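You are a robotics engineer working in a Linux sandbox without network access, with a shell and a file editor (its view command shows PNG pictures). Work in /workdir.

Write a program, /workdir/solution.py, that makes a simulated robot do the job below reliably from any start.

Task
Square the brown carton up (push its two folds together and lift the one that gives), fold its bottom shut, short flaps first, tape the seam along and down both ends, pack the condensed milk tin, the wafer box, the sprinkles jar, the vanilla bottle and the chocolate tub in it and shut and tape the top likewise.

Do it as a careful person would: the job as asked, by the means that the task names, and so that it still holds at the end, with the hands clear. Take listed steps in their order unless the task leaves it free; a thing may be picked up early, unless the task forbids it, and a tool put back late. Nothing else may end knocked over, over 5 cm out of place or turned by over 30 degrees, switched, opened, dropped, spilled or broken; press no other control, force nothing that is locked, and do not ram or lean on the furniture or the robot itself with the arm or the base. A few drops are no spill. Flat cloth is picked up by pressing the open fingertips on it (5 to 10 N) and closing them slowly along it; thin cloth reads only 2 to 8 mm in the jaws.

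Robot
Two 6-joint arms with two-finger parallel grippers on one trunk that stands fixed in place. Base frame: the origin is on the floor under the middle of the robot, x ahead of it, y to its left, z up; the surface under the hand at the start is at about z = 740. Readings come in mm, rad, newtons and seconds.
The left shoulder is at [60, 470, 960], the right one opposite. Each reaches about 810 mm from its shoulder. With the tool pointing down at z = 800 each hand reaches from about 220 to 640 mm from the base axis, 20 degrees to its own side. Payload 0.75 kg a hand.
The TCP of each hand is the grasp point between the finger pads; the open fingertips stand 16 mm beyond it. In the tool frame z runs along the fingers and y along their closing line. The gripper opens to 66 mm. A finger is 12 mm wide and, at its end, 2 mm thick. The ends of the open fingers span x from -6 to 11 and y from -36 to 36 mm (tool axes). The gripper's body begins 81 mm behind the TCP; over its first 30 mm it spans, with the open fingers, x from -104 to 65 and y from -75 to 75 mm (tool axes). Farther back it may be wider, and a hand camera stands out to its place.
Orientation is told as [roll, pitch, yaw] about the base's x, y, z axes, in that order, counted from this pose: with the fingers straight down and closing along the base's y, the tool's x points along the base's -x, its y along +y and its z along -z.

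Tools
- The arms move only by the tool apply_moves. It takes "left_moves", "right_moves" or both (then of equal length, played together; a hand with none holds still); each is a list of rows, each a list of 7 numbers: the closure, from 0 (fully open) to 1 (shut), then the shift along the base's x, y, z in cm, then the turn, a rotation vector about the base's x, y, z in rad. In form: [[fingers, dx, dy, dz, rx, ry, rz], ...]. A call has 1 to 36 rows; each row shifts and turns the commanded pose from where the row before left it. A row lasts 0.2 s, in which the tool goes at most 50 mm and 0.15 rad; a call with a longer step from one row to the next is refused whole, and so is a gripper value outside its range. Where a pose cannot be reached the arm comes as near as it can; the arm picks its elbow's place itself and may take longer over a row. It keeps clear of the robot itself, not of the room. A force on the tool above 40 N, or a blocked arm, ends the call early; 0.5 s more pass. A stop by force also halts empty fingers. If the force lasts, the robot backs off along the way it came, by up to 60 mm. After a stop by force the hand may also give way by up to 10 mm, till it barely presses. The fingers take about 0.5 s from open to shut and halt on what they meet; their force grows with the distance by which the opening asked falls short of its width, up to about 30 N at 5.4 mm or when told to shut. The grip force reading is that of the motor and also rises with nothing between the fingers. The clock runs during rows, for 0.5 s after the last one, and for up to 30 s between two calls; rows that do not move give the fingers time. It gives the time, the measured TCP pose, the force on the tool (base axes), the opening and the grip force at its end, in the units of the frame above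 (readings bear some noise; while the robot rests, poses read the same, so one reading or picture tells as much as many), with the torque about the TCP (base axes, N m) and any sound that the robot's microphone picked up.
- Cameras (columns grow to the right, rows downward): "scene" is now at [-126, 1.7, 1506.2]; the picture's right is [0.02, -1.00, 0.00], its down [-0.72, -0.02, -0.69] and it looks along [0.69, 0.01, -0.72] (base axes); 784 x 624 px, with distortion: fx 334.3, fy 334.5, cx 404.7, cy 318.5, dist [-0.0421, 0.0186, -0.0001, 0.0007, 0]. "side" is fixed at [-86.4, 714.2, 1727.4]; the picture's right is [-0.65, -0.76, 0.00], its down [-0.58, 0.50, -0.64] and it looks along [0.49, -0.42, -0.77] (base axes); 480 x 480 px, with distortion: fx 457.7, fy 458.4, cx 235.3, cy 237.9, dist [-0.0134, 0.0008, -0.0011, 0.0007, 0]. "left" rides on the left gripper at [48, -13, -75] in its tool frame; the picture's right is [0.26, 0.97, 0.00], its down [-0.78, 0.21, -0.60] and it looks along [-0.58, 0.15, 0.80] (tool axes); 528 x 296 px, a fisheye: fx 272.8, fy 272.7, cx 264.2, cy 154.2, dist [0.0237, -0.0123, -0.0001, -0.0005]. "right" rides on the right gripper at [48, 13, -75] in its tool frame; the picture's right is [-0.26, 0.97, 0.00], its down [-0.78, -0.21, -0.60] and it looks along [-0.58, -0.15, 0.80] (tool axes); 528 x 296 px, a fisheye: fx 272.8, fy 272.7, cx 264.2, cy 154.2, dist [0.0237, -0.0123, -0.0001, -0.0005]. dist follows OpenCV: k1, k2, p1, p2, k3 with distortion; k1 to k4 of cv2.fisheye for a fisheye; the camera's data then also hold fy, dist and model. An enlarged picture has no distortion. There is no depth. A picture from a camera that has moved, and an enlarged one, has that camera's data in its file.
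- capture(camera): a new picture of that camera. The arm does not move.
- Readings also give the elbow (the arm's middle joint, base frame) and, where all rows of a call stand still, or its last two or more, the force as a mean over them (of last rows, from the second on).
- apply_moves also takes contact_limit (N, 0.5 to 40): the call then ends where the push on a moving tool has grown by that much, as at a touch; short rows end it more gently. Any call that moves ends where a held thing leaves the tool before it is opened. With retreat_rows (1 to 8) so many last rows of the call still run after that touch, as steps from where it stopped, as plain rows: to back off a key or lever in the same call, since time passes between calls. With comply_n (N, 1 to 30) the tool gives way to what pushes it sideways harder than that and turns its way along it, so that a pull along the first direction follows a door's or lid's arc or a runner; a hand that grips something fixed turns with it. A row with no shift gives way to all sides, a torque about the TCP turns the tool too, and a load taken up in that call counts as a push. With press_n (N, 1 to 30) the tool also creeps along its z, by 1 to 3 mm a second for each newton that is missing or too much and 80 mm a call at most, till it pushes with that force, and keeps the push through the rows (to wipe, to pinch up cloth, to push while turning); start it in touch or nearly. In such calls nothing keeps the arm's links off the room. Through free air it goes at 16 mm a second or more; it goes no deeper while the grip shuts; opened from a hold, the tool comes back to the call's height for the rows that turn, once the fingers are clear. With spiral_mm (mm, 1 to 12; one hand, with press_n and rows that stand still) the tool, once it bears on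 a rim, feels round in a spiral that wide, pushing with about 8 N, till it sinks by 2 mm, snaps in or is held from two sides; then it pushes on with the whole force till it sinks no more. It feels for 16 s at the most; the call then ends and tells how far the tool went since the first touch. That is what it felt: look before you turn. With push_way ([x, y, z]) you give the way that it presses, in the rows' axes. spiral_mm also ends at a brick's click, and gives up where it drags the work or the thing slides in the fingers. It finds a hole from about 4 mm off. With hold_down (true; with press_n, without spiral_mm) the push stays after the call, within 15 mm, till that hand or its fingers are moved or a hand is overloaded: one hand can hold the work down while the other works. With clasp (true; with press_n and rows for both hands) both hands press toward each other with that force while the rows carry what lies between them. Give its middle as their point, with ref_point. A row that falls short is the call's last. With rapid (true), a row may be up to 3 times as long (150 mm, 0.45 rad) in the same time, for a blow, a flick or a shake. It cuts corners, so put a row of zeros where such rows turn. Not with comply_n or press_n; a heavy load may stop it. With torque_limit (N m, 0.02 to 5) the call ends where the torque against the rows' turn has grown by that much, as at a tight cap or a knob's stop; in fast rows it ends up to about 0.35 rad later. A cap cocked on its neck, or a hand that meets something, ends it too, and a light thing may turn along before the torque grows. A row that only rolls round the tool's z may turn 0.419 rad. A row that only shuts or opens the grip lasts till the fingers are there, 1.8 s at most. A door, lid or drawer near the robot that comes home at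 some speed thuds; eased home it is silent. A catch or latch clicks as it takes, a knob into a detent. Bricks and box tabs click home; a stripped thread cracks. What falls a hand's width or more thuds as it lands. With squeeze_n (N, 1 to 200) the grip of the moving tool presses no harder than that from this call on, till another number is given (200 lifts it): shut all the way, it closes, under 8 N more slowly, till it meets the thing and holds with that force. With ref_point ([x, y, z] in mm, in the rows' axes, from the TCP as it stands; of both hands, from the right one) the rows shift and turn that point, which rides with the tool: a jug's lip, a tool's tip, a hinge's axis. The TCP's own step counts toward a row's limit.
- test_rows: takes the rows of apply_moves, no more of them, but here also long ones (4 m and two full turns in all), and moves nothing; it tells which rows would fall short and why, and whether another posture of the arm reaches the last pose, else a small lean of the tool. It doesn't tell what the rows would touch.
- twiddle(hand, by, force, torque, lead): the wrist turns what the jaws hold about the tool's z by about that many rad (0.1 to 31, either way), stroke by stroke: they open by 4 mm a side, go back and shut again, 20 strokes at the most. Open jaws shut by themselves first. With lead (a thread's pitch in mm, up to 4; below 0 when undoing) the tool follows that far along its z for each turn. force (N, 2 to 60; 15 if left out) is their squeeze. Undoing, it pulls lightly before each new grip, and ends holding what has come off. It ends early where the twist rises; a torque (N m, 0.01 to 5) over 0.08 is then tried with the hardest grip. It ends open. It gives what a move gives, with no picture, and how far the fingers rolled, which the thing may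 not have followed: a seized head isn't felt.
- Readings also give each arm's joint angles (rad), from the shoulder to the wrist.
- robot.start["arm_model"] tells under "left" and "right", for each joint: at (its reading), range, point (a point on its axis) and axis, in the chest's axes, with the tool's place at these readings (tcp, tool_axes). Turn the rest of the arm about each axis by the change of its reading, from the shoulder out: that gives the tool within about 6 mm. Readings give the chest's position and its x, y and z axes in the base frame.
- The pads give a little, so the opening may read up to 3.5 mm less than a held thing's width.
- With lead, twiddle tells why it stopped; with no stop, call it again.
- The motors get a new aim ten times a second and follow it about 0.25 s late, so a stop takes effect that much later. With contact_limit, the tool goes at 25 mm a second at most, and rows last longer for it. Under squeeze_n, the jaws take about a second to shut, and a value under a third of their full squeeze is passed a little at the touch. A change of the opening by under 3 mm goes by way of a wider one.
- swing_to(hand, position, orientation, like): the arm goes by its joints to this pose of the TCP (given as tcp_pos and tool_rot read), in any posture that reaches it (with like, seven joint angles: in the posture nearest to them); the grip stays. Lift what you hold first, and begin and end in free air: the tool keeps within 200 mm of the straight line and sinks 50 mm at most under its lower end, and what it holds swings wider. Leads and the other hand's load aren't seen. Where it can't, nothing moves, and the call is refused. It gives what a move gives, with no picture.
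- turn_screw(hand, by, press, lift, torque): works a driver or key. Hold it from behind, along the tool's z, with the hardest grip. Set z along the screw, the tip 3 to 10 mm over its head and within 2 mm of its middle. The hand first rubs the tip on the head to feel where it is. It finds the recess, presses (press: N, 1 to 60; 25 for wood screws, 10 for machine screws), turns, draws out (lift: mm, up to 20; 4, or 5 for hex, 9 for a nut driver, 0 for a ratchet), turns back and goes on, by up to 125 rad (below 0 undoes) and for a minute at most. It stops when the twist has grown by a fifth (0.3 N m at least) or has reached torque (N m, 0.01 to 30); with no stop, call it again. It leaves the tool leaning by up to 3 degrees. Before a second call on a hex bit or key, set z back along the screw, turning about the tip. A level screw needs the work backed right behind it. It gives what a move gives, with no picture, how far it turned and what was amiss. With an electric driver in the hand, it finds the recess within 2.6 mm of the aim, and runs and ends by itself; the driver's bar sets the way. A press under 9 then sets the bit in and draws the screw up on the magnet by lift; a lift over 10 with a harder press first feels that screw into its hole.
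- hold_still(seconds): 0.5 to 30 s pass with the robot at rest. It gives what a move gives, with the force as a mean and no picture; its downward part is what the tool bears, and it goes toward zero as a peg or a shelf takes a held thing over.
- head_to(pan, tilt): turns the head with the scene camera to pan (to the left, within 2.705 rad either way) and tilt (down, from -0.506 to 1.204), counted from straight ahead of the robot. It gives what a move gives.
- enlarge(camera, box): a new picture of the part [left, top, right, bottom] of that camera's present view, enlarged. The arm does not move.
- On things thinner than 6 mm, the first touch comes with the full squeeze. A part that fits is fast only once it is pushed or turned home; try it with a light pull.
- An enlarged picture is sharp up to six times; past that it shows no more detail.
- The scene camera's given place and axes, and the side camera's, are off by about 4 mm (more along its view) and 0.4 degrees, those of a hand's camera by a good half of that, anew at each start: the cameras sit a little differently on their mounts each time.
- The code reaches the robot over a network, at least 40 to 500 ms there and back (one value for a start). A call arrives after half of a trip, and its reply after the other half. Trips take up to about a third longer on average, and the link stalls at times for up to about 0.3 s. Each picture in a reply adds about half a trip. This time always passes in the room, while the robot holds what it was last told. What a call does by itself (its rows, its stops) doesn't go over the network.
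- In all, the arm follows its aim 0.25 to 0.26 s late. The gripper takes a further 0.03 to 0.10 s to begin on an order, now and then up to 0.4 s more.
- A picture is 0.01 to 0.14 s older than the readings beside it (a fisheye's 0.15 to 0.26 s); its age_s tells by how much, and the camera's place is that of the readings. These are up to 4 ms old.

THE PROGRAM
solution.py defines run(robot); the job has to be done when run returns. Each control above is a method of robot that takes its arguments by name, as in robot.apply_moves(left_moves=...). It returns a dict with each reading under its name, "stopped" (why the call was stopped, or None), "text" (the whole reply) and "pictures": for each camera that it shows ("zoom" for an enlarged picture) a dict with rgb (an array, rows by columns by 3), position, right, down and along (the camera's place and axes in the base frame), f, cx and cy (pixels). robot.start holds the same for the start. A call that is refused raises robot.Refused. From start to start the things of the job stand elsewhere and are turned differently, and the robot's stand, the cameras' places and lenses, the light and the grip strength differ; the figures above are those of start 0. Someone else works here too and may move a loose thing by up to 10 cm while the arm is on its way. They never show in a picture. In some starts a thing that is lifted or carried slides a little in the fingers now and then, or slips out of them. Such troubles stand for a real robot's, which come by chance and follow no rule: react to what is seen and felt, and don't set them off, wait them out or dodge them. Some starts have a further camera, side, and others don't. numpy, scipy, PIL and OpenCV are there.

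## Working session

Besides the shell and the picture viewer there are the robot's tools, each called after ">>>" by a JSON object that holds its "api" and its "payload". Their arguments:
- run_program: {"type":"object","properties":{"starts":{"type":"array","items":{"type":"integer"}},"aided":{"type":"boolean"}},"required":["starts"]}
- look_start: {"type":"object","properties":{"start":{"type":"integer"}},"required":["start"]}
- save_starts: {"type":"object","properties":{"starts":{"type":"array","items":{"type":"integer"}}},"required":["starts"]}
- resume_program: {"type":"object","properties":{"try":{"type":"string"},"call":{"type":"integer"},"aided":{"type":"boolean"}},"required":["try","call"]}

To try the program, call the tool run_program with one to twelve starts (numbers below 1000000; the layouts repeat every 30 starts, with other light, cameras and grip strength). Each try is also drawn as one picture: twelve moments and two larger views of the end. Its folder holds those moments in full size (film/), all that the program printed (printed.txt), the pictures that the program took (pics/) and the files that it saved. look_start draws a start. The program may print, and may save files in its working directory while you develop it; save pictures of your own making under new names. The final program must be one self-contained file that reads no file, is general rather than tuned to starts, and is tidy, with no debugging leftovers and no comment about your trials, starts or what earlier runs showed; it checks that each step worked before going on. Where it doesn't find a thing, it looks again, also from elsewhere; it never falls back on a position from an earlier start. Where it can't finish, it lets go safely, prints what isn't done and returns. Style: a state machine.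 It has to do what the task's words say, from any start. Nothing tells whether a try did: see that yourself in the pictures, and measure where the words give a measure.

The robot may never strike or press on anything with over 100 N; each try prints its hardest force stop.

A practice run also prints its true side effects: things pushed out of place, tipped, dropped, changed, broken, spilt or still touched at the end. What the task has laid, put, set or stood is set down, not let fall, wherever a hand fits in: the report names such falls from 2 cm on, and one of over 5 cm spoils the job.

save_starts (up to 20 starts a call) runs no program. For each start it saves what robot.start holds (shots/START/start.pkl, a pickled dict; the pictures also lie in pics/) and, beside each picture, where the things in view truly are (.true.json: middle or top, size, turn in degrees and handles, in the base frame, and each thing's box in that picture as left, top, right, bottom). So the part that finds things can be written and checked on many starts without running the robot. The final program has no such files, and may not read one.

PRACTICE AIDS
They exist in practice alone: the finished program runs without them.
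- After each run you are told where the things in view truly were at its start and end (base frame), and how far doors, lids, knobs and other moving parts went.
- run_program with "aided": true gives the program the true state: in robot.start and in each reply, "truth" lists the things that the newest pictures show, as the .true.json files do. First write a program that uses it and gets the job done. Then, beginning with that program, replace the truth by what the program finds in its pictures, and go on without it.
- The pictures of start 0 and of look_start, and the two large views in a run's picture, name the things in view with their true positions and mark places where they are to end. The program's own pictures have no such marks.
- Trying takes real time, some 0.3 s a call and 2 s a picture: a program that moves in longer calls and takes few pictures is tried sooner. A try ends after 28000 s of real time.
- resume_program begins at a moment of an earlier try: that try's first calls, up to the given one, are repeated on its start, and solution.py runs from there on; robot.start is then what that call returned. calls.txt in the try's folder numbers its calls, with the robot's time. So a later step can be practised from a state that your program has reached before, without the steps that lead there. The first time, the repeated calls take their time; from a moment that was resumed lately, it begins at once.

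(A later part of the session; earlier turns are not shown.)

>>> {"api": "run_program", "payload": {"starts": [0,1,3,4,5,6,8,9,15,18], "aided": true}}

```text
start 0: the program did not end by itself; ended at 86 s after 60 calls; force stops 0; side effects: none; picture: runs/066_start0/film.png
truly, at the start (base frame, mm): brown carton middle [493.0, -44.0, 742.0], turned -94.0 degrees; condensed milk tin middle [359.0, 205.0, 773.0], turned -3.0 degrees; brown carton inside top [444.0, -40.0, 818.0], turned -94.0 degrees; wafer box middle [442.0, 154.0, 780.0], turned 74.0 degrees; sprinkles jar middle [618.0, 144.0, 777.0], turned -4.0 degrees; vanilla bottle middle [548.0, 143.0, 781.0], turned 172.0 degrees; chocolate tub middle [643.0, 233.0, 767.0], turned 63.0 degrees; brown carton left bottom flap middle [405.0, -12.0, 748.0], turned to 0.0 degrees (shut 90.0, open 0.0); brown carton front bottom flap middle [399.0, -37.0, 742.0], turned to 0.0 degrees (shut 90.0, open 0.0); brown carton back bottom flap middle [388.0, -186.0, 751.0], turned to 0.0 degrees (shut 90.0, open 0.0); brown carton left wall middle [495.0, -19.0, 748.0], turned to 2.0 degrees (shut 90.0, open 0.0); brown carton back wall middle [481.0, -193.0, 751.0], turned to 178.0 degrees (shut 90.0, open 0.0); brown carton left top flap middle [585.0, -26.0, 748.0], turned to 0.0 degrees (shut 90.0, open 0.0); brown carton front top flap middle [587.0, -51.0, 742.0], turned to 0.0 degrees (shut 90.0, open 0.0); brown carton back top flap middle [575.0, -201.0, 751.0], turned to 0.0 degrees (shut 90.0, open 0.0); yellow pudding basin middle [465.0, 510.0, 776.0], turned -90.0 degrees
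truly, at the end (base frame, mm): brown carton middle [493.0, -44.0, 742.0], turned -94.0 degrees; condensed milk tin middle [359.0, 205.0, 773.0], turned -3.0 degrees; brown carton inside top [444.0, -40.0, 818.0], turned -94.0 degrees; wafer box middle [442.0, 154.0, 780.0], turned 74.0 degrees; sprinkles jar middle [618.0, 144.0, 777.0], turned -4.0 degrees; vanilla bottle middle [548.0, 143.0, 781.0], turned 172.0 degrees; chocolate tub middle [643.0, 233.0, 767.0], turned 63.0 degrees; push pop tube middle [319.0, -622.0, 777.0], turned -90.0 degrees; push pop lid middle [311.0, -536.0, 749.0], turned -90.0 degrees; avocado cube middle [332.0, 364.0, 756.0], turned -96.0 degrees; push pop tube middle [401.0, -622.0, 777.0], turned -90.0 degrees; crank paddle middle [460.0, 356.0, 800.0], turned 0.0 degrees; push pop lid middle [398.0, -536.0, 749.0], turned -90.0 degrees; plunger middle [330.0, -741.0, 780.0], turned -90.0 degrees; avocado wedge middle [332.0, 306.0, 756.0], turned -84.0 degrees; blue tasting dish middle [332.0, 335.0, 744.0], turned -90.0 degrees
truly, parts that move: brown carton left bottom flap turns from 90 (shut) to 0 (open) degrees: 0 at the start, 0 to 0 on the way, 0 at the end; brown carton front bottom flap turns from 90 (shut) to 0 (open) degrees: 0 at the start, 0 to 0 on the way, 0 at the end; brown carton back bottom flap turns from 90 (shut) to 0 (open) degrees: 0 at the start, 0 to 0 on the way, 0 at the end; brown carton left wall turns from 90 (shut) to 0 (open) degrees: 2 at the start, 2 to 2 on the way, 2 at the end; brown carton back wall turns from 90 (shut) to 0 (open) degrees: 178 at the start, 178 to 178 on the way, 178 at the end; brown carton left top flap turns from 90 (shut) to 0 (open) degrees: 0 at the start, 0 to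 0 on the way, 0 at the end; brown carton front top flap turns from 90 (shut) to 0 (open) degrees: 0 at the start, 0 to 0 on the way, 0 at the end; brown carton back top flap turns from 90 (shut) to 0 (open) degrees: 0 at the start, 0 to 0 on the way, 0 at the end

start 1: the program ran to its end; ended at 561 s after 240 calls; force stops 0; side effects: none; picture: runs/066_start1/film.png
truly, at the start (base frame, mm): brown carton middle [422.0, -45.0, 742.0], turned -80.0 degrees; condensed milk tin middle [437.0, 136.0, 773.0], turned -3.0 degrees; brown carton inside top [373.0, -54.0, 818.0], turned -80.0 degrees; wafer box middle [653.0, 193.0, 780.0], turned -96.0 degrees; sprinkles jar middle [348.0, 119.0, 777.0], turned 158.0 degrees; vanilla bottle middle [570.0, 190.0, 781.0], turned 19.0 degrees; chocolate tub middle [590.0, 112.0, 767.0], turned -88.0 degrees; brown carton left bottom flap middle [329.0, -37.0, 748.0], turned to 0.0 degrees (shut 90.0, open 0.0); brown carton front bottom flap middle [330.0, -62.0, 742.0], turned to 0.0 degrees (shut 90.0, open 0.0); brown carton back bottom flap middle [356.0, -209.0, 751.0], turned to 0.0 degrees (shut 90.0, open 0.0); brown carton left wall middle [417.0, -20.0, 748.0], turned to 2.0 degrees (shut 90.0, open 0.0); brown carton back wall middle [449.0, -193.0, 751.0], turned to 178.0 degrees (shut 90.0, open 0.0); brown carton right bottom flap middle [365.0, -233.0, 744.0], turned to -0.0 degrees (shut 90.0, open 0.0); brown carton right wall middle [453.0, -218.0, 744.0], turned to 2.0 degrees (shut 90.0, open 0.0); brown carton left top flap middle [506.0, -4.0, 748.0], turned to 0.0 degrees (shut 90.0, open 0.0); brown carton front top flap middle [514.0, -28.0, 742.0], turned to 0.0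 degrees (shut 90.0, open 0.0)
truly, at the end (base frame, mm): brown carton middle [516.0, -83.0, 742.0], turned -23.0 degrees; condensed milk tin middle [455.0, 186.0, 773.0], turned -3.0 degrees; brown carton inside top [497.0, -129.0, 818.0], turned -23.0 degrees; wafer box middle [653.0, 193.0, 780.0], turned -96.0 degrees; sprinkles jar middle [344.0, 196.0, 777.0], turned 178.0 degrees; vanilla bottle middle [570.0, 190.0, 781.0], turned 19.0 degrees; chocolate tub middle [601.0, 122.0, 767.0], turned -85.0 degrees; brown carton back top flap middle [553.0, 1.0, 883.0], turned to 18.7 degrees (shut 90.0, open 0.0); brown carton back bottom flap middle [485.0, -157.0, 866.0], turned to 49.8 degrees (shut 90.0, open 0.0); brown carton left top flap middle [458.0, 40.0, 819.0], turned to -1.1 degrees (shut 90.0, open 0.0); brown carton left bottom flap middle [437.0, -107.0, 819.0], turned to 86.9 degrees (shut 90.0, open 0.0); brown carton back wall middle [517.0, -84.0, 895.0], turned to 90.2 degrees (shut 90.0, open 0.0); brown carton left wall middle [423.0, -43.0, 819.0], turned to 89.8 degrees (shut 90.0, open 0.0); brown carton front bottom flap middle [484.0, -158.0, 770.0], turned to 48.2 degrees (shut 90.0, open 0.0); brown carton right bottom flap middle [554.0, -158.0, 819.0], turned to 87.0 degrees (shut 90.0, open 0.0); brown carton front top flap middle [554.0, 3.0, 742.0], turned to 0.6 degrees (shut 90.0, open 0.0)
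truly, parts that move: brown carton left bottom flap turns from 90 (shut) to 0 (open) degrees: 0 at the start, 0 to 97.4 on the way, 86.9 at the end; brown carton front bottom flap turns from 90 (shut) to 0 (open) degrees: 0 at the start, -3.4 to 90.3 on the way, 48.2 at the end; brown carton back bottom flap turns from 90 (shut) to 0 (open) degrees: 0 at the start, -10.3 to 90.3 on the way, 49.8 at the end; brown carton left wall turns from 90 (shut) to 0 (open) degrees: 2 at the start, 2 to 93.8 on the way, 89.8 at the end; brown carton back wall turns from 90 (shut) to 0 (open) degrees: 178 at the start, 86.2 to 178 on the way, 90.2 at the end; brown carton right bottom flap turns from 90 (shut) to 0 (open) degrees: -0 at the start, -0.4 to 93.5 on the way, 87 at the end; brown carton right wall turns from 90 (shut) to 0 (open) degrees: 2 at the start, 2 to 93.8 on the way, 89.8 at the end; brown carton left top flap turns from 90 (shut) to 0 (open) degrees: 0 at the start, -1.1 to 0 on the way, -1.1 at the end

start 3: the program did not end by itself; ended at 99 s after 60 calls; force stops 0; side effects: none; picture: runs/066_start3/film.png
truly, at the start (base frame, mm): condensed milk tin middle [436.0, 93.0, 773.0], turned 4.0 degrees; brown carton inside top [364.0, -140.0, 818.0], turned -90.0 degrees; wafer box middle [639.0, 84.0, 780.0], turned 81.0 degrees; sprinkles jar middle [338.0, 6.0, 777.0], turned 114.0 degrees; vanilla bottle middle [551.0, 178.0, 781.0], turned 162.0 degrees; chocolate tub middle [529.0, 17.0, 767.0], turned 67.0 degrees; brown carton left bottom flap middle [323.0, -115.0, 748.0], turned to 0.0 degrees (shut 90.0, open 0.0); brown carton front bottom flap middle [319.0, -140.0, 742.0], turned to 0.0 degrees (shut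 90.0, open 0.0); brown carton left wall middle [413.0, -115.0, 748.0], turned to 2.0 degrees (shut 90.0, open 0.0); brown carton back bottom flap middle [319.0, -290.0, 751.0], turned to 0.0 degrees (shut 90.0, open 0.0); brown carton back wall middle [413.0, -290.0, 751.0], turned to 178.0 degrees (shut 90.0, open 0.0); brown carton right bottom flap middle [323.0, -315.0, 744.0], turned to -0.0 degrees (shut 90.0, open 0.0); brown carton left top flap middle [503.0, -115.0, 748.0], turned to 0.0 degrees (shut 90.0, open 0.0); brown carton right wall middle [413.0, -315.0, 744.0], turned to 2.0 degrees (shut 90.0, open 0.0); brown carton front top flap middle [507.0, -140.0, 742.0], turned to 0.0 degrees (shut 90.0, open 0.0); yellow pudding basin middle [465.0, 410.0, 776.0], turned -90.0 degrees
truly, at the end (base frame, mm): brown carton middle [413.0, -140.0, 742.0], turned -90.0 degrees; condensed milk tin middle [436.0, 93.0, 773.0], turned 4.0 degrees; brown carton inside top [364.0, -140.0, 818.0], turned -90.0 degrees; wafer box middle [639.0, 84.0, 780.0], turned 81.0 degrees; sprinkles jar middle [338.0, 6.0, 777.0], turned 114.0 degrees; vanilla bottle middle [551.0, 178.0, 781.0], turned 162.0 degrees; chocolate tub middle [529.0, 17.0, 767.0], turned 67.0 degrees; push pop lid middle [311.0, -636.0, 749.0], turned -90.0 degrees; yellow pudding basin middle [465.0, 410.0, 776.0], turned -90.0 degrees; push pop lid middle [398.0, -636.0, 749.0], turned -90.0 degrees; avocado cube middle [332.0, 264.0, 756.0], turned -96.0 degrees; green tape gun middle [451.0, -495.0, 769.0], turned 3.0 degrees; push pop tube middle [319.0, -722.0, 777.0], turned -90.0 degrees; crank paddle middle [460.0, 256.0, 800.0], turned 0.0 degrees; push pop tube middle [401.0,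 -722.0, 777.0], turned -90.0 degrees; blue tasting dish middle [332.0, 235.0, 744.0], turned -90.0 degrees
truly, parts that move: brown carton left bottom flap turns from 90 (shut) to 0 (open) degrees: 0 at the start, 0 to 0 on the way, 0 at the end; brown carton front bottom flap turns from 90 (shut) to 0 (open) degrees: 0 at the start, 0 to 0 on the way, 0 at the end; brown carton left wall turns from 90 (shut) to 0 (open) degrees: 2 at the start, 2 to 2 on the way, 2 at the end; brown carton back bottom flap turns from 90 (shut) to 0 (open) degrees: 0 at the start, 0 to 0 on the way, 0 at the end; brown carton back wall turns from 90 (shut) to 0 (open) degrees: 178 at the start, 178 to 178 on the way, 178 at the end; brown carton right bottom flap turns from 90 (shut) to 0 (open) degrees: -0 at the start, -0 to -0 on the way, -0 at the end; brown carton left top flap turns from 90 (shut) to 0 (open) degrees: 0 at the start, 0 to 0 on the way, 0 at the end; brown carton right wall turns from 90 (shut) to 0 (open) degrees: 2 at the start, 2 to 2 on the way, 2 at the end

start 4: the program ran to its end; ended at 483 s after 213 calls; force stops 0; side effects: none; picture: runs/066_start4/film.png
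truly, at the start (base frame, mm): brown carton middle [445.0, -133.0, 742.0], turned -83.0 degrees; condensed milk tin middle [616.0, 27.0, 773.0], turned -166.0 degrees; brown carton inside top [396.0, -139.0, 818.0], turned -83.0 degrees; wafer box middle [464.0, 30.0, 780.0], turned -160.0 degrees; sprinkles jar middle [337.0, 57.0, 777.0], turned 23.0 degrees; vanilla bottle middle [476.0, 100.0, 781.0], turned -160.0 degrees; chocolate tub middle [603.0, 128.0, 767.0], turned -123.0 degrees; brown carton left bottom flap middle [353.0, -119.0, 748.0], turned to 0.0 degrees (shut 90.0, open 0.0); brown carton front bottom flap middle [352.0, -144.0, 742.0], turned to 0.0 degrees (shut 90.0, open 0.0); brown carton back bottom flap middle [371.0, -293.0, 751.0], turned to 0.0 degrees (shut 90.0, open 0.0); brown carton left wall middle [442.0, -108.0, 748.0], turned to 2.0 degrees (shut 90.0, open 0.0); avocado wedge middle [332.0, 206.0, 756.0], turned -84.0 degrees; brown carton back wall middle [464.0, -281.0, 751.0], turned to 178.0 degrees (shut 90.0, open 0.0); coil spring middle [423.0, 176.0, 762.0], turned -90.0 degrees; blue tasting dish middle [332.0, 235.0, 744.0], turned -90.0 degrees; avocado cube middle [332.0, 264.0, 756.0], turned -96.0 degrees
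truly, at the end (base frame, mm): brown carton middle [507.0, -92.0, 742.0], turned -58.0 degrees; condensed milk tin middle [619.0, 28.0, 773.0], turned -164.0 degrees; brown carton inside top [465.0, -118.0, 818.0], turned -58.0 degrees; wafer box middle [279.0, 341.0, 780.0], turned 75.0 degrees; sprinkles jar middle [292.0, 94.0, 777.0], turned 63.0 degrees; vanilla bottle middle [476.0, 100.0, 781.0], turned -160.0 degrees; chocolate tub middle [603.0, 128.0, 767.0], turned -123.0 degrees; yellow pudding basin middle [465.0, 410.0, 776.0], turned -90.0 degrees; avocado cube middle [332.0, 264.0, 756.0], turned -96.0 degrees; push pop lid middle [311.0, -636.0, 749.0], turned -90.0 degrees; green tape gun middle [427.0, -493.0, 769.0], turned 9.0 degrees; crank paddle middle [460.0, 256.0, 800.0], turned 0.0 degrees; push pop lid middle [398.0, -636.0, 749.0], turned -90.0 degrees; push pop tube middle [319.0, -722.0, 777.0], turned -90.0 degrees; blue tasting dish middle [332.0, 235.0, 744.0], turned -90.0 degrees; avocado wedge middle [332.0, 206.0, 756.0], turned -84.0 degrees
truly, parts that move: brown carton left bottom flap turns from 90 (shut) to 0 (open) degrees: 0 at the start, 0 to 94.6 on the way, 87 at the end; brown carton front bottom flap turns from 90 (shut) to 0 (open) degrees: 0 at the start, -3.7 to 90.3 on the way, 50.5 at the end; brown carton back bottom flap turns from 90 (shut) to 0 (open) degrees: 0 at the start, -9.8 to 90.4 on the way, 50.5 at the end; brown carton left wall turns from 90 (shut) to 0 (open) degrees: 2 at the start, 2 to 93.6 on the way, 89.9 at the end; brown carton back wall turns from 90 (shut) to 0 (open) degrees: 178 at the start, 86.4 to 178 on the way, 90.1 at the end; brown carton left top flap turns from 90 (shut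) to 0 (open) degrees: 0 at the start, -1.1 to 0 on the way, -1 at the end; brown carton front top flap turns from 90 (shut) to 0 (open) degrees: 0 at the start, -0.5 to 2.2 on the way, 0.4 at the end; brown carton back top flap turns from 90 (shut) to 0 (open) degrees: 0 at the start, -0.9 to 5 on the way, 0.6 at the end

start 5: the program ran to its end; ended at 480 s after 211 calls; force stops 0; side effects: none; picture: runs/066_start5/film.png
truly, at the start (base frame, mm): brown carton middle [410.0, -136.0, 742.0], turned -95.0 degrees; condensed milk tin middle [325.0, 78.0, 773.0], turned 58.0 degrees; brown carton inside top [360.0, -132.0, 818.0], turned -95.0 degrees; wafer box middle [528.0, 45.0, 780.0], turned 49.0 degrees; sprinkles jar middle [619.0, 125.0, 777.0], turned -88.0 degrees; vanilla bottle middle [428.0, 112.0, 781.0], turned -23.0 degrees; chocolate tub middle [539.0, 144.0, 767.0], turned -91.0 degrees; crank paddle middle [460.0, 256.0, 800.0], turned 0.0 degrees; coil spring middle [423.0, 176.0, 762.0], turned -90.0 degrees; lock knob middle [477.0, 176.0, 761.0], turned -90.0 degrees; avocado wedge middle [332.0, 206.0, 756.0], turned -84.0 degrees; oak peg board middle [450.0, 228.0, 757.0], turned -90.0 degrees; avocado cube middle [332.0, 264.0, 756.0], turned -96.0 degrees; blue tasting dish middle [332.0, 235.0, 744.0], turned -90.0 degrees; sieve disc middle [580.0, 260.0, 793.0], turned -90.0 degrees; brown carton back bottom flap middle [303.0, -277.0, 751.0], turned to 0.0 degrees (shut 90.0, open 0.0)
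truly, at the end (base frame, mm): brown carton middle [496.0, -168.0, 742.0], turned -9.0 degrees; condensed milk tin middle [292.0, 89.0, 773.0], turned 58.0 degrees; brown carton inside top [488.0, -217.0, 818.0], turned -9.0 degrees; wafer box middle [556.0, 78.0, 780.0], turned 49.0 degrees; sprinkles jar middle [619.0, 125.0, 777.0], turned -88.0 degrees; vanilla bottle middle [428.0, 112.0, 781.0], turned -23.0 degrees; chocolate tub middle [539.0, 144.0, 767.0], turned -91.0 degrees; push pop lid middle [311.0, -636.0, 749.0], turned -90.0 degrees; yellow pudding basin middle [465.0, 410.0, 776.0], turned -90.0 degrees; push pop lid middle [398.0, -636.0, 749.0], turned -90.0 degrees; avocado cube middle [332.0, 264.0, 756.0], turned -96.0 degrees; push pop tube middle [319.0, -722.0, 777.0], turned -90.0 degrees; green tape gun middle [455.0, -478.0, 769.0], turned 10.0 degrees; crank paddle middle [460.0, 256.0, 800.0], turned 0.0 degrees; push pop tube middle [401.0, -722.0, 777.0], turned -90.0 degrees; blue tasting dish middle [332.0, 235.0, 744.0], turned -90.0 degrees
truly, parts that move: brown carton back bottom flap turns from 90 (shut) to 0 (open) degrees: 0 at the start, -9.7 to 90.3 on the way, 52 at the end; brown carton back wall turns from 90 (shut) to 0 (open) degrees: 178 at the start, 86.2 to 178 on the way, 92.6 at the end; brown carton right bottom flap turns from 90 (shut) to 0 (open) degrees: -0 at the start, -0 to 93.6 on the way, 88.7 at the end; brown carton right wall turns from 90 (shut) to 0 (open) degrees: 2 at the start, 2 to 93.8 on the way, 87.4 at the end; brown carton front bottom flap turns from 90 (shut) to 0 (open) degrees: 0 at the start, -3.8 to 90.3 on the way, 50.3 at the end; brown carton left bottom flap turns from 90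 (shut) to 0 (open) degrees: 0 at the start, 0 to 92.7 on the way, 88.7 at the end; brown carton left wall turns from 90 (shut) to 0 (open) degrees: 2 at the start, 2 to 93.8 on the way, 87.4 at the end; brown carton back top flap turns from 90 (shut) to 0 (open) degrees: 0 at the start, -0.4 to 22.5 on the way, 22.3 at the end

start 6: the program ran to its end; ended at 566 s after 247 calls; force stops 1, the hardest at 48 N; side effects: none; picture: runs/066_start6/film.png
truly, at the start (base frame, mm): condensed milk tin middle [310.0, 193.0, 773.0], turned -19.0 degrees; brown carton inside top [387.0, -50.0, 818.0], turned -65.0 degrees; wafer box middle [616.0, 140.0, 780.0], turned -22.0 degrees; sprinkles jar middle [483.0, 154.0, 777.0], turned -62.0 degrees; vanilla bottle middle [669.0, 213.0, 781.0], turned 45.0 degrees; chocolate tub middle [551.0, 238.0, 767.0], turned -114.0 degrees; brown carton left bottom flap middle [339.0, -45.0, 748.0], turned to 0.0 degrees (shut 90.0, open 0.0); brown carton front bottom flap middle [347.0, -69.0, 742.0], turned to 0.0 degrees (shut 90.0, open 0.0); brown carton back bottom flap middle [411.0, -205.0, 751.0], turned to 0.0 degrees (shut 90.0, open 0.0); brown carton left wall middle [421.0, -6.0, 748.0], turned to 2.0 degrees (shut 90.0, open 0.0); brown carton right bottom flap middle [425.0, -226.0, 744.0], turned to -0.0 degrees (shut 90.0, open 0.0); brown carton back wall middle [496.0, -165.0, 751.0], turned to 178.0 degrees (shut 90.0, open 0.0); brown carton right wall middle [506.0, -187.0, 744.0], turned to 2.0 degrees (shut 90.0, open 0.0); brown carton left top flap middle [502.0, 32.0, 748.0], turned to 0.0 degrees (shut 90.0, open 0.0); brown carton front top flap middle [516.0, 11.0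, 742.0], turned to 0.0 degrees (shut 90.0, open 0.0); brown carton back top flap middle [580.0, -124.0, 751.0], turned to 0.0 degrees (shut 90.0, open 0.0)
truly, at the end (base frame, mm): brown carton middle [527.0, -37.0, 742.0], turned -30.0 degrees; condensed milk tin middle [289.0, 219.0, 773.0], turned -19.0 degrees; brown carton inside top [502.0, -80.0, 818.0], turned -30.0 degrees; wafer box middle [616.0, 140.0, 780.0], turned -22.0 degrees; sprinkles jar middle [542.0, 176.0, 777.0], turned -61.0 degrees; vanilla bottle middle [669.0, 213.0, 781.0], turned 45.0 degrees; chocolate tub middle [551.0, 238.0, 767.0], turned -114.0 degrees; brown carton back top flap middle [578.0, 40.0, 883.0], turned to 18.3 degrees (shut 90.0, open 0.0); brown carton back bottom flap middle [493.0, -109.0, 865.0], turned to 51.7 degrees (shut 90.0, open 0.0); brown carton left top flap middle [485.0, 91.0, 819.0], turned to -1.2 degrees (shut 90.0, open 0.0); brown carton back wall middle [533.0, -40.0, 895.0], turned to 92.6 degrees (shut 90.0, open 0.0); brown carton left bottom flap middle [449.0, -53.0, 817.0], turned to 88.7 degrees (shut 90.0, open 0.0); brown carton left wall middle [441.0, 12.0, 819.0], turned to 87.4 degrees (shut 90.0, open 0.0); brown carton right bottom flap middle [559.0, -116.0, 820.0], turned to 88.7 degrees (shut 90.0, open 0.0); brown carton front bottom flap middle [488.0, -106.0, 771.0], turned to 50.9 degrees (shut 90.0, open 0.0); brown carton right top flap middle [662.0, -10.0, 818.0], turned to 1.1 degrees (shut 90.0, open 0.0)
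truly, parts that move: brown carton left bottom flap turns from 90 (shut) to 0 (open) degrees: 0 at the start, 0 to 94.5 on the way, 88.7 at the end; brown carton front bottom flap turns from 90 (shut) to 0 (open) degrees: 0 at the start, -3.6 to 90.3 on the way, 50.9 at the end; brown carton back bottom flap turns from 90 (shut) to 0 (open) degrees: 0 at the start, -10 to 90.3 on the way, 51.7 at the end; brown carton left wall turns from 90 (shut) to 0 (open) degrees: 2 at the start, 2 to 93.9 on the way, 87.4 at the end; brown carton right bottom flap turns from 90 (shut) to 0 (open) degrees: -0 at the start, -0.1 to 93.5 on the way, 88.7 at the end; brown carton back wall turns from 90 (shut) to 0 (open) degrees: 178 at the start, 86.1 to 178 on the way, 92.6 at the end; brown carton right wall turns from 90 (shut) to 0 (open) degrees: 2 at the start, 2 to 93.9 on the way, 87.4 at the end; brown carton left top flap turns from 90 (shut) to 0 (open) degrees: 0 at the start, -1.2 to 0 on the way, -1.2 at the end

start 8: the program did not end by itself; ended at 83 s after 60 calls; force stops 0; side effects: none; picture: runs/066_start8/film.png
truly, at the start (base frame, mm): brown carton middle [438.0, -112.0, 742.0], turned -96.0 degrees; condensed milk tin middle [304.0, 96.0, 773.0], turned -144.0 degrees; brown carton inside top [388.0, -107.0, 818.0], turned -96.0 degrees; wafer box middle [575.0, 195.0, 780.0], turned 0.0 degrees; sprinkles jar middle [483.0, 151.0, 777.0], turned -40.0 degrees; vanilla bottle middle [411.0, 142.0, 781.0], turned 134.0 degrees; chocolate tub middle [557.0, 86.0, 767.0], turned -101.0 degrees; coil spring middle [373.0, 226.0, 762.0], turned -90.0 degrees; lock knob middle [427.0, 226.0, 761.0], turned -90.0 degrees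; crank paddle middle [410.0, 306.0, 800.0], turned 0.0 degrees; avocado wedge middle [282.0, 256.0, 756.0], turned -84.0 degrees; brown carton back bottom flap middle [329.0, -251.0, 751.0], turned to 0.0 degrees (shut 90.0, open 0.0); brown carton left bottom flap middle [351.0, -78.0, 748.0], turned to 0.0 degrees (shut 90.0, open 0.0); brown carton front bottom flap middle [344.0, -102.0, 742.0], turned to 0.0 degrees (shut 90.0, open 0.0); oak peg board middle [400.0, 278.0, 757.0], turned -90.0 degrees; blue tasting dish middle [282.0, 285.0, 744.0], turned -90.0 degrees
truly, at the end (base frame, mm): brown carton middle [438.0, -112.0, 742.0], turned -96.0 degrees; condensed milk tin middle [304.0, 96.0, 773.0], turned -144.0 degrees; brown carton inside top [388.0, -107.0, 818.0], turned -96.0 degrees; wafer box middle [575.0, 195.0, 780.0], turned 0.0 degrees; sprinkles jar middle [483.0, 151.0, 777.0], turned -40.0 degrees; vanilla bottle middle [411.0, 142.0, 781.0], turned 134.0 degrees; chocolate tub middle [557.0, 86.0, 767.0], turned -101.0 degrees; push pop lid middle [261.0, -586.0, 749.0], turned -90.0 degrees; crank paddle middle [410.0, 306.0, 800.0], turned 0.0 degrees; yellow pudding basin middle [415.0, 460.0, 776.0], turned -90.0 degrees; push pop lid middle [348.0, -586.0, 749.0], turned -90.0 degrees; avocado cube middle [282.0, 314.0, 756.0], turned -96.0 degrees; push pop tube middle [269.0, -672.0, 777.0], turned -90.0 degrees; push pop tube middle [351.0, -672.0, 777.0], turned -90.0 degrees; green tape gun middle [417.0, -452.0, 769.0], turned 4.0 degrees; blue tasting dish middle [282.0, 285.0, 744.0], turned -90.0 degrees
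truly, parts that move: brown carton back bottom flap turns from 90 (shut) to 0 (open) degrees: 0 at the start, 0 to 0 on the way, 0 at the end; brown carton left bottom flap turns from 90 (shut) to 0 (open) degrees: 0 at the start, 0 to 0 on the way, 0 at the end; brown carton front bottom flap turns from 90 (shut) to 0 (open) degrees: 0 at the start, 0 to 0 on the way, 0 at the end; brown carton right bottom flap turns from 90 (shut) to 0 (open) degrees: -0 at the start, -0 to -0 on the way, -0 at the end; brown carton left wall turns from 90 (shut) to 0 (open) degrees: 2 at the start, 2 to 2 on the way, 2 at the end; brown carton back wall turns from 90 (shut) to 0 (open) degrees: 178 at the start, 178 to 178 on the way, 178 at the end; brown carton left top flap turns from 90 (shut) to 0 (open) degrees: 0 at the start, 0 to 0 on the way, 0 at the end; brown carton front top flap turns from 90 (shut) to 0 (open) degrees: 0 at the start, 0 to 0 on the way, 0 at the end

start 9: the program ran to its end; ended at 256 s after 147 calls; force stops 0; side effects: none; picture: runs/066_start9/film.png
truly, at the start (base frame, mm): brown carton middle [329.0, -107.0, 742.0], turned -65.0 degrees; condensed milk tin middle [337.0, 67.0, 773.0], turned -89.0 degrees; brown carton inside top [285.0, -128.0, 818.0], turned -65.0 degrees; wafer box middle [623.0, 146.0, 780.0], turned 142.0 degrees; sprinkles jar middle [282.0, 166.0, 777.0], turned 23.0 degrees; vanilla bottle middle [399.0, 113.0, 781.0], turned -99.0 degrees; chocolate tub middle [501.0, 75.0, 767.0], turned 143.0 degrees; coil spring middle [373.0, 226.0, 762.0], turned -90.0 degrees; lock knob middle [427.0, 226.0, 761.0], turned -90.0 degrees; brown carton left bottom flap middle [237.0, -123.0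, 748.0], turned to 0.0 degrees (shut 90.0, open 0.0); brown carton left wall middle [319.0, -84.0, 748.0], turned to 2.0 degrees (shut 90.0, open 0.0); brown carton left top flap middle [400.0, -46.0, 748.0], turned to 0.0 degrees (shut 90.0, open 0.0); brown carton front bottom flap middle [245.0, -147.0, 742.0], turned to 0.0 degrees (shut 90.0, open 0.0); avocado wedge middle [282.0, 256.0, 756.0], turned -84.0 degrees; crank paddle middle [410.0, 306.0, 800.0], turned 0.0 degrees; brown carton front top flap middle [414.0, -67.0, 742.0], turned to 0.0 degrees (shut 90.0, open 0.0)
truly, at the end (base frame, mm): brown carton middle [329.0, -107.0, 742.0], turned -65.0 degrees; condensed milk tin middle [258.0, 92.0, 773.0], turned -69.0 degrees; brown carton inside top [285.0, -128.0, 818.0], turned -65.0 degrees; wafer box middle [623.0, 146.0, 780.0], turned 142.0 degrees; sprinkles jar middle [282.0, 166.0, 777.0], turned 23.0 degrees; vanilla bottle middle [399.0, 113.0, 781.0], turned -99.0 degrees; chocolate tub middle [501.0, 75.0, 767.0], turned 143.0 degrees; push pop lid middle [261.0, -586.0, 749.0], turned -90.0 degrees; crank paddle middle [410.0, 306.0, 800.0], turned 0.0 degrees; yellow pudding basin middle [415.0, 460.0, 776.0], turned -90.0 degrees; push pop lid middle [348.0, -586.0, 749.0], turned -90.0 degrees; avocado cube middle [282.0, 314.0, 756.0], turned -96.0 degrees; push pop tube middle [269.0, -672.0, 777.0], turned -90.0 degrees; push pop tube middle [351.0, -672.0, 777.0], turned -90.0 degrees; green tape gun middle [416.0, -451.0, 769.0], turned 5.0 degrees; blue tasting dish middle [282.0, 285.0, 744.0], turned -90.0 degrees
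truly, parts that move: brown carton left bottom flap turns from 90 (shut) to 0 (open) degrees: 0 at the start, 0 to 0 on the way, 0 at the end; brown carton left wall turns from 90 (shut) to 0 (open) degrees: 2 at the start, 2 to 2 on the way, 2 at the end; brown carton left top flap turns from 90 (shut) to 0 (open) degrees: 0 at the start, 0 to 0 on the way, 0 at the end; brown carton front bottom flap turns from 90 (shut) to 0 (open) degrees: 0 at the start, 0 to 0 on the way, 0 at the end; brown carton front top flap turns from 90 (shut) to 0 (open) degrees: 0 at the start, 0 to 0 on the way, 0 at the end; brown carton back bottom flap turns from 90 (shut) to 0 (open) degrees: 0 at the start, 0 to 0 on the way, 0 at the end; brown carton back top flap turns from 90 (shut) to 0 (open) degrees: 0 at the start, 0 to 0 on the way, 0 at the end; brown carton right top flap turns from 90 (shut) to 0 (open) degrees: -0 at the start, -0 to -0 on the way, -0 at the end

start 15: the program ran to its end; ended at 481 s after 225 calls; force stops 1, the hardest at 44 N; side effects: none; picture: runs/066_start15/film.png
truly, at the start (base frame, mm): brown carton middle [389.0, -147.0, 742.0], turned -89.0 degrees; condensed milk tin middle [464.0, 3.0, 773.0], turned 177.0 degrees; brown carton inside top [339.0, -147.0, 818.0], turned -89.0 degrees; wafer box middle [468.0, 92.0, 780.0], turned 89.0 degrees; sprinkles jar middle [312.0, 128.0, 777.0], turned 81.0 degrees; vanilla bottle middle [383.0, 61.0, 781.0], turned 45.0 degrees; chocolate tub middle [532.0, 10.0, 767.0], turned -4.0 degrees; brown carton left wall middle [388.0, -121.0, 748.0], turned to 2.0 degrees (shut 90.0, open 0.0); coil spring middle [423.0, 176.0, 762.0], turned -90.0 degrees;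 brown carton left bottom flap middle [298.0, -123.0, 748.0], turned to 0.0 degrees (shut 90.0, open 0.0); brown carton front bottom flap middle [295.0, -148.0, 742.0], turned to 0.0 degrees (shut 90.0, open 0.0); brown carton back wall middle [391.0, -296.0, 751.0], turned to 178.0 degrees (shut 90.0, open 0.0); avocado wedge middle [332.0, 206.0, 756.0], turned -84.0 degrees; brown carton back bottom flap middle [297.0, -298.0, 751.0], turned to 0.0 degrees (shut 90.0, open 0.0); brown carton left top flap middle [478.0, -120.0, 748.0], turned to 0.0 degrees (shut 90.0, open 0.0); lock knob middle [477.0, 176.0, 761.0], turned -90.0 degrees
truly, at the end (base frame, mm): brown carton middle [510.0, -111.0, 742.0], turned -48.0 degrees; condensed milk tin middle [554.0, 124.0, 773.0], turned 177.0 degrees; brown carton inside top [473.0, -144.0, 818.0], turned -48.0 degrees; wafer box middle [468.0, 92.0, 780.0], turned 89.0 degrees; sprinkles jar middle [312.0, 128.0, 777.0], turned 81.0 degrees; vanilla bottle middle [304.0, 60.0, 781.0], turned 61.0 degrees; chocolate tub middle [582.0, 50.0, 767.0], turned 0.0 degrees; push pop lid middle [311.0, -636.0, 749.0], turned -90.0 degrees; yellow pudding basin middle [465.0, 410.0, 776.0], turned -90.0 degrees; push pop lid middle [398.0, -636.0, 749.0], turned -90.0 degrees; avocado cube middle [332.0, 264.0, 756.0], turned -96.0 degrees; push pop tube middle [319.0, -722.0, 777.0], turned -90.0 degrees; crank paddle middle [460.0, 256.0, 800.0], turned 0.0 degrees; green tape gun middle [465.0, -506.0, 769.0], turned -5.0 degrees; push pop tube middle [401.0, -722.0, 777.0], turned -90.0 degrees; blue tasting dish middle [332.0, 235.0, 744.0], turned -90.0 degrees
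truly, parts that move: brown carton left wall turns from 90 (shut) to 0 (open) degrees: 2 at the start, 2 to 93.9 on the way, 89.1 at the end; brown carton left bottom flap turns from 90 (shut) to 0 (open) degrees: 0 at the start, 0 to 92.8 on the way, 87.6 at the end; brown carton front bottom flap turns from 90 (shut) to 0 (open) degrees: 0 at the start, -3.9 to 90.3 on the way, 50.3 at the end; brown carton back wall turns from 90 (shut) to 0 (open) degrees: 178 at the start, 86.1 to 178 on the way, 90.9 at the end; brown carton back bottom flap turns from 90 (shut) to 0 (open) degrees: 0 at the start, -10.4 to 90.3 on the way, 51.4 at the end; brown carton left top flap turns from 90 (shut) to 0 (open) degrees: 0 at the start, -1.1 to 0 on the way, -0.4 at the end; brown carton front top flap turns from 90 (shut) to 0 (open) degrees: 0 at the start, -0.3 to 12.5 on the way, 12.4 at the end; brown carton right wall turns from 90 (shut) to 0 (open) degrees: 2 at the start, 2 to 93.9 on the way, 89.1 at the end

start 18: the program ran to its end; ended at 206 s after 111 calls; force stops 0; side effects: none; picture: runs/066_start18/film.png
truly, at the start (base frame, mm): brown carton middle [442.0, -80.0, 742.0], turned -78.0 degrees; condensed milk tin middle [451.0, 136.0, 773.0], turned 98.0 degrees; brown carton inside top [394.0, -90.0, 818.0], turned -78.0 degrees; wafer box middle [593.0, 21.0, 780.0], turned 95.0 degrees; sprinkles jar middle [558.0, 134.0, 777.0], turned -91.0 degrees; vanilla bottle middle [294.0, 22.0, 781.0], turned -22.0 degrees; chocolate tub middle [594.0, 236.0, 767.0], turned 118.0 degrees; coil spring middle [423.0, 276.0, 762.0], turned -90.0 degrees; lock knob middle [477.0, 276.0, 761.0], turned -90.0 degrees; avocado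 wedge middle [332.0, 306.0, 756.0], turned -84.0 degrees; crank paddle middle [460.0, 356.0, 800.0], turned 0.0 degrees; blue tasting dish middle [332.0, 335.0, 744.0], turned -90.0 degrees; oak peg board middle [450.0, 328.0, 757.0], turned -90.0 degrees; avocado cube middle [332.0, 364.0, 756.0], turned -96.0 degrees; brown carton left wall middle [437.0, -56.0, 748.0], turned to 2.0 degrees (shut 90.0, open 0.0); brown carton left bottom flap middle [349.0, -74.0, 748.0], turned to 0.0 degrees (shut 90.0, open 0.0)
truly, at the end (base frame, mm): brown carton middle [442.0, -80.0, 742.0], turned -78.0 degrees; condensed milk tin middle [451.0, 136.0, 773.0], turned 98.0 degrees; brown carton inside top [394.0, -90.0, 818.0], turned -78.0 degrees; wafer box middle [593.0, 21.0, 780.0], turned 95.0 degrees; sprinkles jar middle [558.0, 134.0, 777.0], turned -91.0 degrees; vanilla bottle middle [294.0, 22.0, 781.0], turned -22.0 degrees; chocolate tub middle [594.0, 236.0, 767.0], turned 118.0 degrees; brown carton left bottom flap middle [349.0, -74.0, 748.0], turned to 0.0 degrees (shut 90.0, open 0.0); brown carton front bottom flap middle [350.0, -99.0, 742.0], turned to 0.0 degrees (shut 90.0, open 0.0); brown carton left wall middle [437.0, -56.0, 748.0], turned to 2.0 degrees (shut 90.0, open 0.0); brown carton left top flap middle [525.0, -37.0, 748.0], turned to 0.0 degrees (shut 90.0, open 0.0); brown carton front top flap middle [534.0, -61.0, 742.0], turned to 0.0 degrees (shut 90.0, open 0.0); brown carton back bottom flap middle [381.0, -246.0, 751.0], turned to 0.0 degrees (shut 90.0, open 0.0); coil spring middle [423.0, 276.0, 762.0], turned -90.0 degrees; avocado wedge middle [332.0, 306.0, 756.0], turned -84.0 degrees; brown carton back wall middle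 [473.0, -227.0, 751.0], turned to 178.0 degrees (shut 90.0, open 0.0)
truly, parts that move: brown carton left wall turns from 90 (shut) to 0 (open) degrees: 2 at the start, 2 to 2 on the way, 2 at the end; brown carton left bottom flap turns from 90 (shut) to 0 (open) degrees: 0 at the start, 0 to 0 on the way, 0 at the end; brown carton back bottom flap turns from 90 (shut) to 0 (open) degrees: 0 at the start, 0 to 0 on the way, 0 at the end; brown carton front bottom flap turns from 90 (shut) to 0 (open) degrees: 0 at the start, 0 to 0 on the way, 0 at the end; brown carton right bottom flap turns from 90 (shut) to 0 (open) degrees: -0 at the start, -0 to -0 on the way, -0 at the end; brown carton left top flap turns from 90 (shut) to 0 (open) degrees: 0 at the start, 0 to 0 on the way, 0 at the end; brown carton front top flap turns from 90 (shut) to 0 (open) degrees: 0 at the start, 0 to 0 on the way, 0 at the end; brown carton back wall turns from 90 (shut) to 0 (open) degrees: 178 at the start, 178 to 178 on the way, 178 at the end
```

```bash
cd /workdir; cat > dev/pr <<'E'
#!/bin/bash
# pr run pattern starts...
r=$(printf %03d $1); p=$2; shift 2
for d in ${@:-$(ls -d /workdir/runs/${r}_* | sed 's/.*start//' | sort -n)}; do echo "== $d"; grep -v '^ *$' /workdir/runs/${r}_start$d/printed.txt | grep -E "$p" | sed 's/  */ /g' | cut -c1-200; done
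E
chmod +x dev/pr; dev/pr 66 'TROUBLE|FAIL|look|at_hand|gun |Error'; dev/pr 66 . 1 | sed -n '/take_gun/,$p' | head -12; grep -E 'take_gun|tape' runs/066_start1/log.txt | head -16
```

```text
== 0
== 1
 gun 0.5 [-1. -1.5 0. ]
15 take_gun t336 gun@[-2 1 3]
 look21 0.09 [-11 -24 0 3] [21 5 0 -17] !
 look22 0.06 [-77 -98 -17 2] [5 5 -35 -16] !
 look23 0.13 [-6 22 2 0] [0 6 55 -96] !
 look24 0.13 [-9 21 2 0] [0 8 50 -76] !
 look25 0.13 [-12 19 1 0] [0 8 48 -71] !
 look26 0.12 [-14 17 0 0] [0 8 45 -68] !
 look27 0.12 [-10 25 3 0] [0 8 50 -72] !
 look28 0.12 [-14 20 0 0] [0 8 45 -64] !
 look29 0.11 [15 31 4 0] [2 2 -18 -32] !
 look30 0.12 [-11 30 4 0] [0 8 -31 -66] !
== 3
== 4
 look8 0.29 [-1 -10 1 -8] [-1 8 -10 0] !
 gun 0.47 [-0.5 -1.5 -2. ]
12 take_gun t315 gun@[0 -1 1]
 TROUBLE put_gun_back right hand out of reach, approached as far as the arm can: row 26 (row 26: joint 6 at its end (1 is gun@[1 0 -1]
 look16 0.29 [1 1 0 0] [0 0 -5 32] !
 look17 0.10 [-15 -20 0 3] [6 -8 5 -15] !
 look18 0.10 [-58 -49 -2 2] [0 8 -50 -31] !
 TROUBLE spread an arm cannot follow its stroke
 look19 0.14 [59 25 -12 0] [0 12 45 -95] !
 TROUBLE spread an arm cannot follow its stroke
 look20 0.22 [102 32 2 0] [-32 28 0 -25] !
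 TROUBLE spread an arm cannot follow its stroke
 look21 0.25 [34 18 1 0] [-18 12 75 35] !
FAIL spread n.py", line 1991, in run
== 5
 gun 0.6 [-0.5 -1.5 0.2]
11 take_gun t273 gun@[0 2 -3]
 look15 0.38 [1 -1 -1 0] [0 0 32 -5] !
 look16 0.12 [-27 -37 3 2] [1 -23 18 -12] !
 look17 0.16 [-14 20 -2 0] [0 7 -20 -32] !
 look18 0.10 [-4 28 7 0] [-2 8 -117 -20] !
 look19 0.20 [2 24 0 0] [-7 2 -20 -20] !
 look20 0.22 [-1 18 -2 0] [-8 5 -105 -17] !
 look21 0.16 [-8 -19 1 0] [-8 5 -10 -12] !
 look22 0.16 [-7 -13 1 0] [-8 8 -67 -12] !
 TROUBLE spread an arm cannot follow its stroke box[28 33 0]t0
 look23 0.25 [6 46 1 0] [-18 12 -5 38] !
 TROUBLE spread an arm cannot follow its stroke box[28 33 0]t0
 look24 0.28 [10 52 5 0] [-18 12 -5 35] !
 TROUBLE spread an arm cannot follow its stroke box[28 33 0]t0
 look25 0.27 [14 52 7 0] [-18 12 -5 35] !
== 6
 look12 0.30 [0 -5 1 -5] [-1 5 -7 0] !
 gun 0.55 [ 0.5 -1.5 0.2]
14 take_gun t326 gun@[-1 2 0]
 look21 0.12 [-14 -20 0 -7] [-17 -3 -2 -20] !
 TROUBLE spread stopped in row 22 (left hand): the force on the tool passed its limit at 48 N (the readings are from jar[10 12 0]t0
 look22 0.19 [65 3 10 0] [-42 32 82 -30] !
 look23 0.14 [-44 -18 -4 0] [6 1 6 -27] !
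 look24 0.13 [-11 15 0 0] [1 8 45 -68] !
 look25 0.13 [-8 18 0 0] [0 8 50 -71] !
 look26 0.14 [-10 17 0 0] [0 8 48 -69] !
 look27 0.15 [-11 17 -1 0] [0 8 45 -17] !
 look28 0.14 [-12 16 -2 0] [0 5 45 -68] !
 look29 0.14 [-13 14 -2 0] [0 5 45 -16] !
 look30 0.14 [-13 16 -1 0] [0 5 -58 -16] !
== 8
== 9
 at_hand 1 None [0 -1 0]
 TROUBLE make_room the vanilla bottle is not where it was
 at_hand 2 [-9 -1 0] [0 -1 0]
 at_hand 3 None [0 -1 0]
 TROUBLE make_room the vanilla bottle is not where it was
 at_hand 4 None [0 -1 0]
 TROUBLE make_room the vanilla bottle is not where it was
 at_hand 5 [-9 -2 0] [0 -1 0]
 at_hand 6 [-10 -1 0] [0 -1 0]
 at_hand 7 [-10 -2 0] [0 -1 0]
 at_hand 8 None [0 -1 0]
 TROUBLE make_room the vanilla bottle is not where it was
== 15
 look6 0.31 [1 2 2 6] [0 0 0 0] !
 gun 0.53 [-1.5 -1. 0.2]
12 take_gun t286 bottle[-127 -104 0]t0 gun@[2 0 0]
 look16 0.35 [1 -1 -1 0] [0 0 32 -5] !
 look17 0.09 [-22 -20 -5 3] [-22 0 -5 -17] !
 TROUBLE spread stopped in row 23 (left hand): the force on the tool passed its limit at 44 N (the readings are from bottle[-127 -104 0]t0 tub[51 41 0]t0
 look18 0.24 [29 26 1 0] [-15 10 2 40] !
 look19 0.12 [-52 -14 -10 1] [8 0 -65 -36] !
 TROUBLE spread an arm cannot follow its stroke bottle[-127 -104 0]t0 tub[51 41 0]t0
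 look20 0.16 [30 27 -8 0] [-18 15 2 -68] !
 look21 0.15 [-36 -66 -8 0] [5 4 -60 -28] !
 TROUBLE spread an arm cannot follow its stroke bottle[-127 -104 0]t0 tub[51 41 0]t0
 look22 0.16 [35 32 -10 0] [-18 15 10 -70] !
 TROUBLE spread an arm cannot follow its stroke bottle[-127 -104 0]t0 tub[51 41 0]t0
 look23 0.24 [28 27 -1 0] [-18 12 78 42] !
FAIL spread n.py", line 1991, in run
== 18
 at_hand 0 None [1 -1 0]
 TROUBLE make_room the vanilla bottle is not where it was
 at_hand 1 None [1 -1 0]
 TROUBLE make_room the vanilla bottle is not where it was
 at_hand 2 None [1 -1 0]
 TROUBLE make_room the vanilla bottle is not where it was
 at_hand 3 None [1 -1 0]
 TROUBLE make_room the vanilla bottle is not where it was
 at_hand 4 None [1 -1 0]
FAIL make_room ~~~~~~~~~~~~~~~^^^^^^^^^^^^^^^^^^^^^^^^^^^^^^^^^^^^^
15 take_gun t336 gun@[-2 1 3]
 rips 0 rips 0 16 tape t355 C[410 -169 871] y-46 th87 f[90 90 90 90] gun@[2 0 -2]
 rips 0 rips 0 rips 0 rips 0 rips 0 rips 0 17 tape_seam t392 C[411 -166 871] y-47 th87 f[89 89 53 53] gun@[4 -4 -4]
18 put_gun_back t406 C[411 -166 871] y-47 th87 f[88 89 85 85]
 look21 0.09 [-11 -24 0 3] [21 5 0 -17] !
19 flip t449 C[442 -132 832] y-47 th93 f[-1 0 0 0] t36
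 look22 0.06 [-77 -98 -17 2] [5 5 -35 -16] !
20 spread t472 C[540 -36 819] y-44 th90 f[-1 0 -50 1] t90 tub[10 8 0]t0
 look23 0.13 [-6 22 2 0] [0 6 55 -96] !
21 spread t483 C[536 -41 819] y-41 th90 f[-1 1 -50 19] t90 tub[12 10 0]t0
 look24 0.13 [-9 21 2 0] [0 8 50 -76] !
22 spread t494 C[534 -48 819] y-38 th90 f[-1 1 -50 18] t90 tub[12 10 0]t0
327 take_gun r:e[0 0 -1] o53 C[409 -168 871] y-45 th87 f[89 90 52 45]
331 take_gun r:e[1 -1 1] o53 C[409 -168 871] y-46 th87 f[89 90 52 45]
333 take_gun r:e[2 -1 1] o22 C[409 -168 871] y-46 th87 f[89 90 52 45]
336 take_gun r:e[-2 -1 -3] o22 C[409 -168 871] y-45 th87 f[89 90 52 45] gun@[-2 1 3]
338 tape l:e[0 -4 2] o66 C[409 -168 871] y-46 th87 f[89 89 52 46] gun@[-2 1 3]
340 tape l:e[-5 -1 0] o65 C[410 -169 871] y-46 th87 f[90 90 90 90] gun@[-2 1 4]
348 tape r:e[3 0 -3] o22 C[410 -169 871] y-46 th87 f[90 90 90 90] gun@[0 -1 -2]
351 tape r:e[0 1 0] o22 C[410 -169 871] y-46 th87 f[90 90 90 90] gun@[1 -3 -1]
355 tape r:e[1 1 0] o22 C[410 -169 871] y-46 th87 f[90 90 90 90] gun@[2 0 -2]
359 tape_seam r:e[1 -1 2] o22 C[410 -169 871] y-46 th87 f[90 90 90 90] gun@[1 -1 -2]
363 tape_seam r:e[-1 -2 6] o22 C[410 -169 871] y-46 th87 f[90 90 90 90] gun@[0 -1 -2]
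364 tape_seam l:e[-2 -2 8] o66 C[410 -169 871] y-46 th87 f[90 90 90 67] gun@[1 -1 -2]
365 tape_seam l:e[-1 -1 2] o66 C[410 -168 871] y-46 th87 f[90 90 90 53] gun@[1 -1 -2]
368 tape_seam l:e[-1 0 0] o0 C[411 -167 871] y-47 th87 f[90 90 90 53] gun@[0 0 -2]
370 tape_seam l:e[-1 -3 1] o0 C[411 -167 871] y-47 th87 f[90 90 90 53] gun@[1 0 -2]
371 tape_seam l:e[-2 -2 1] o0 C[411 -167 871] y-47 th87 f[90 90 90 53] gun@[1 -1 -2]
```

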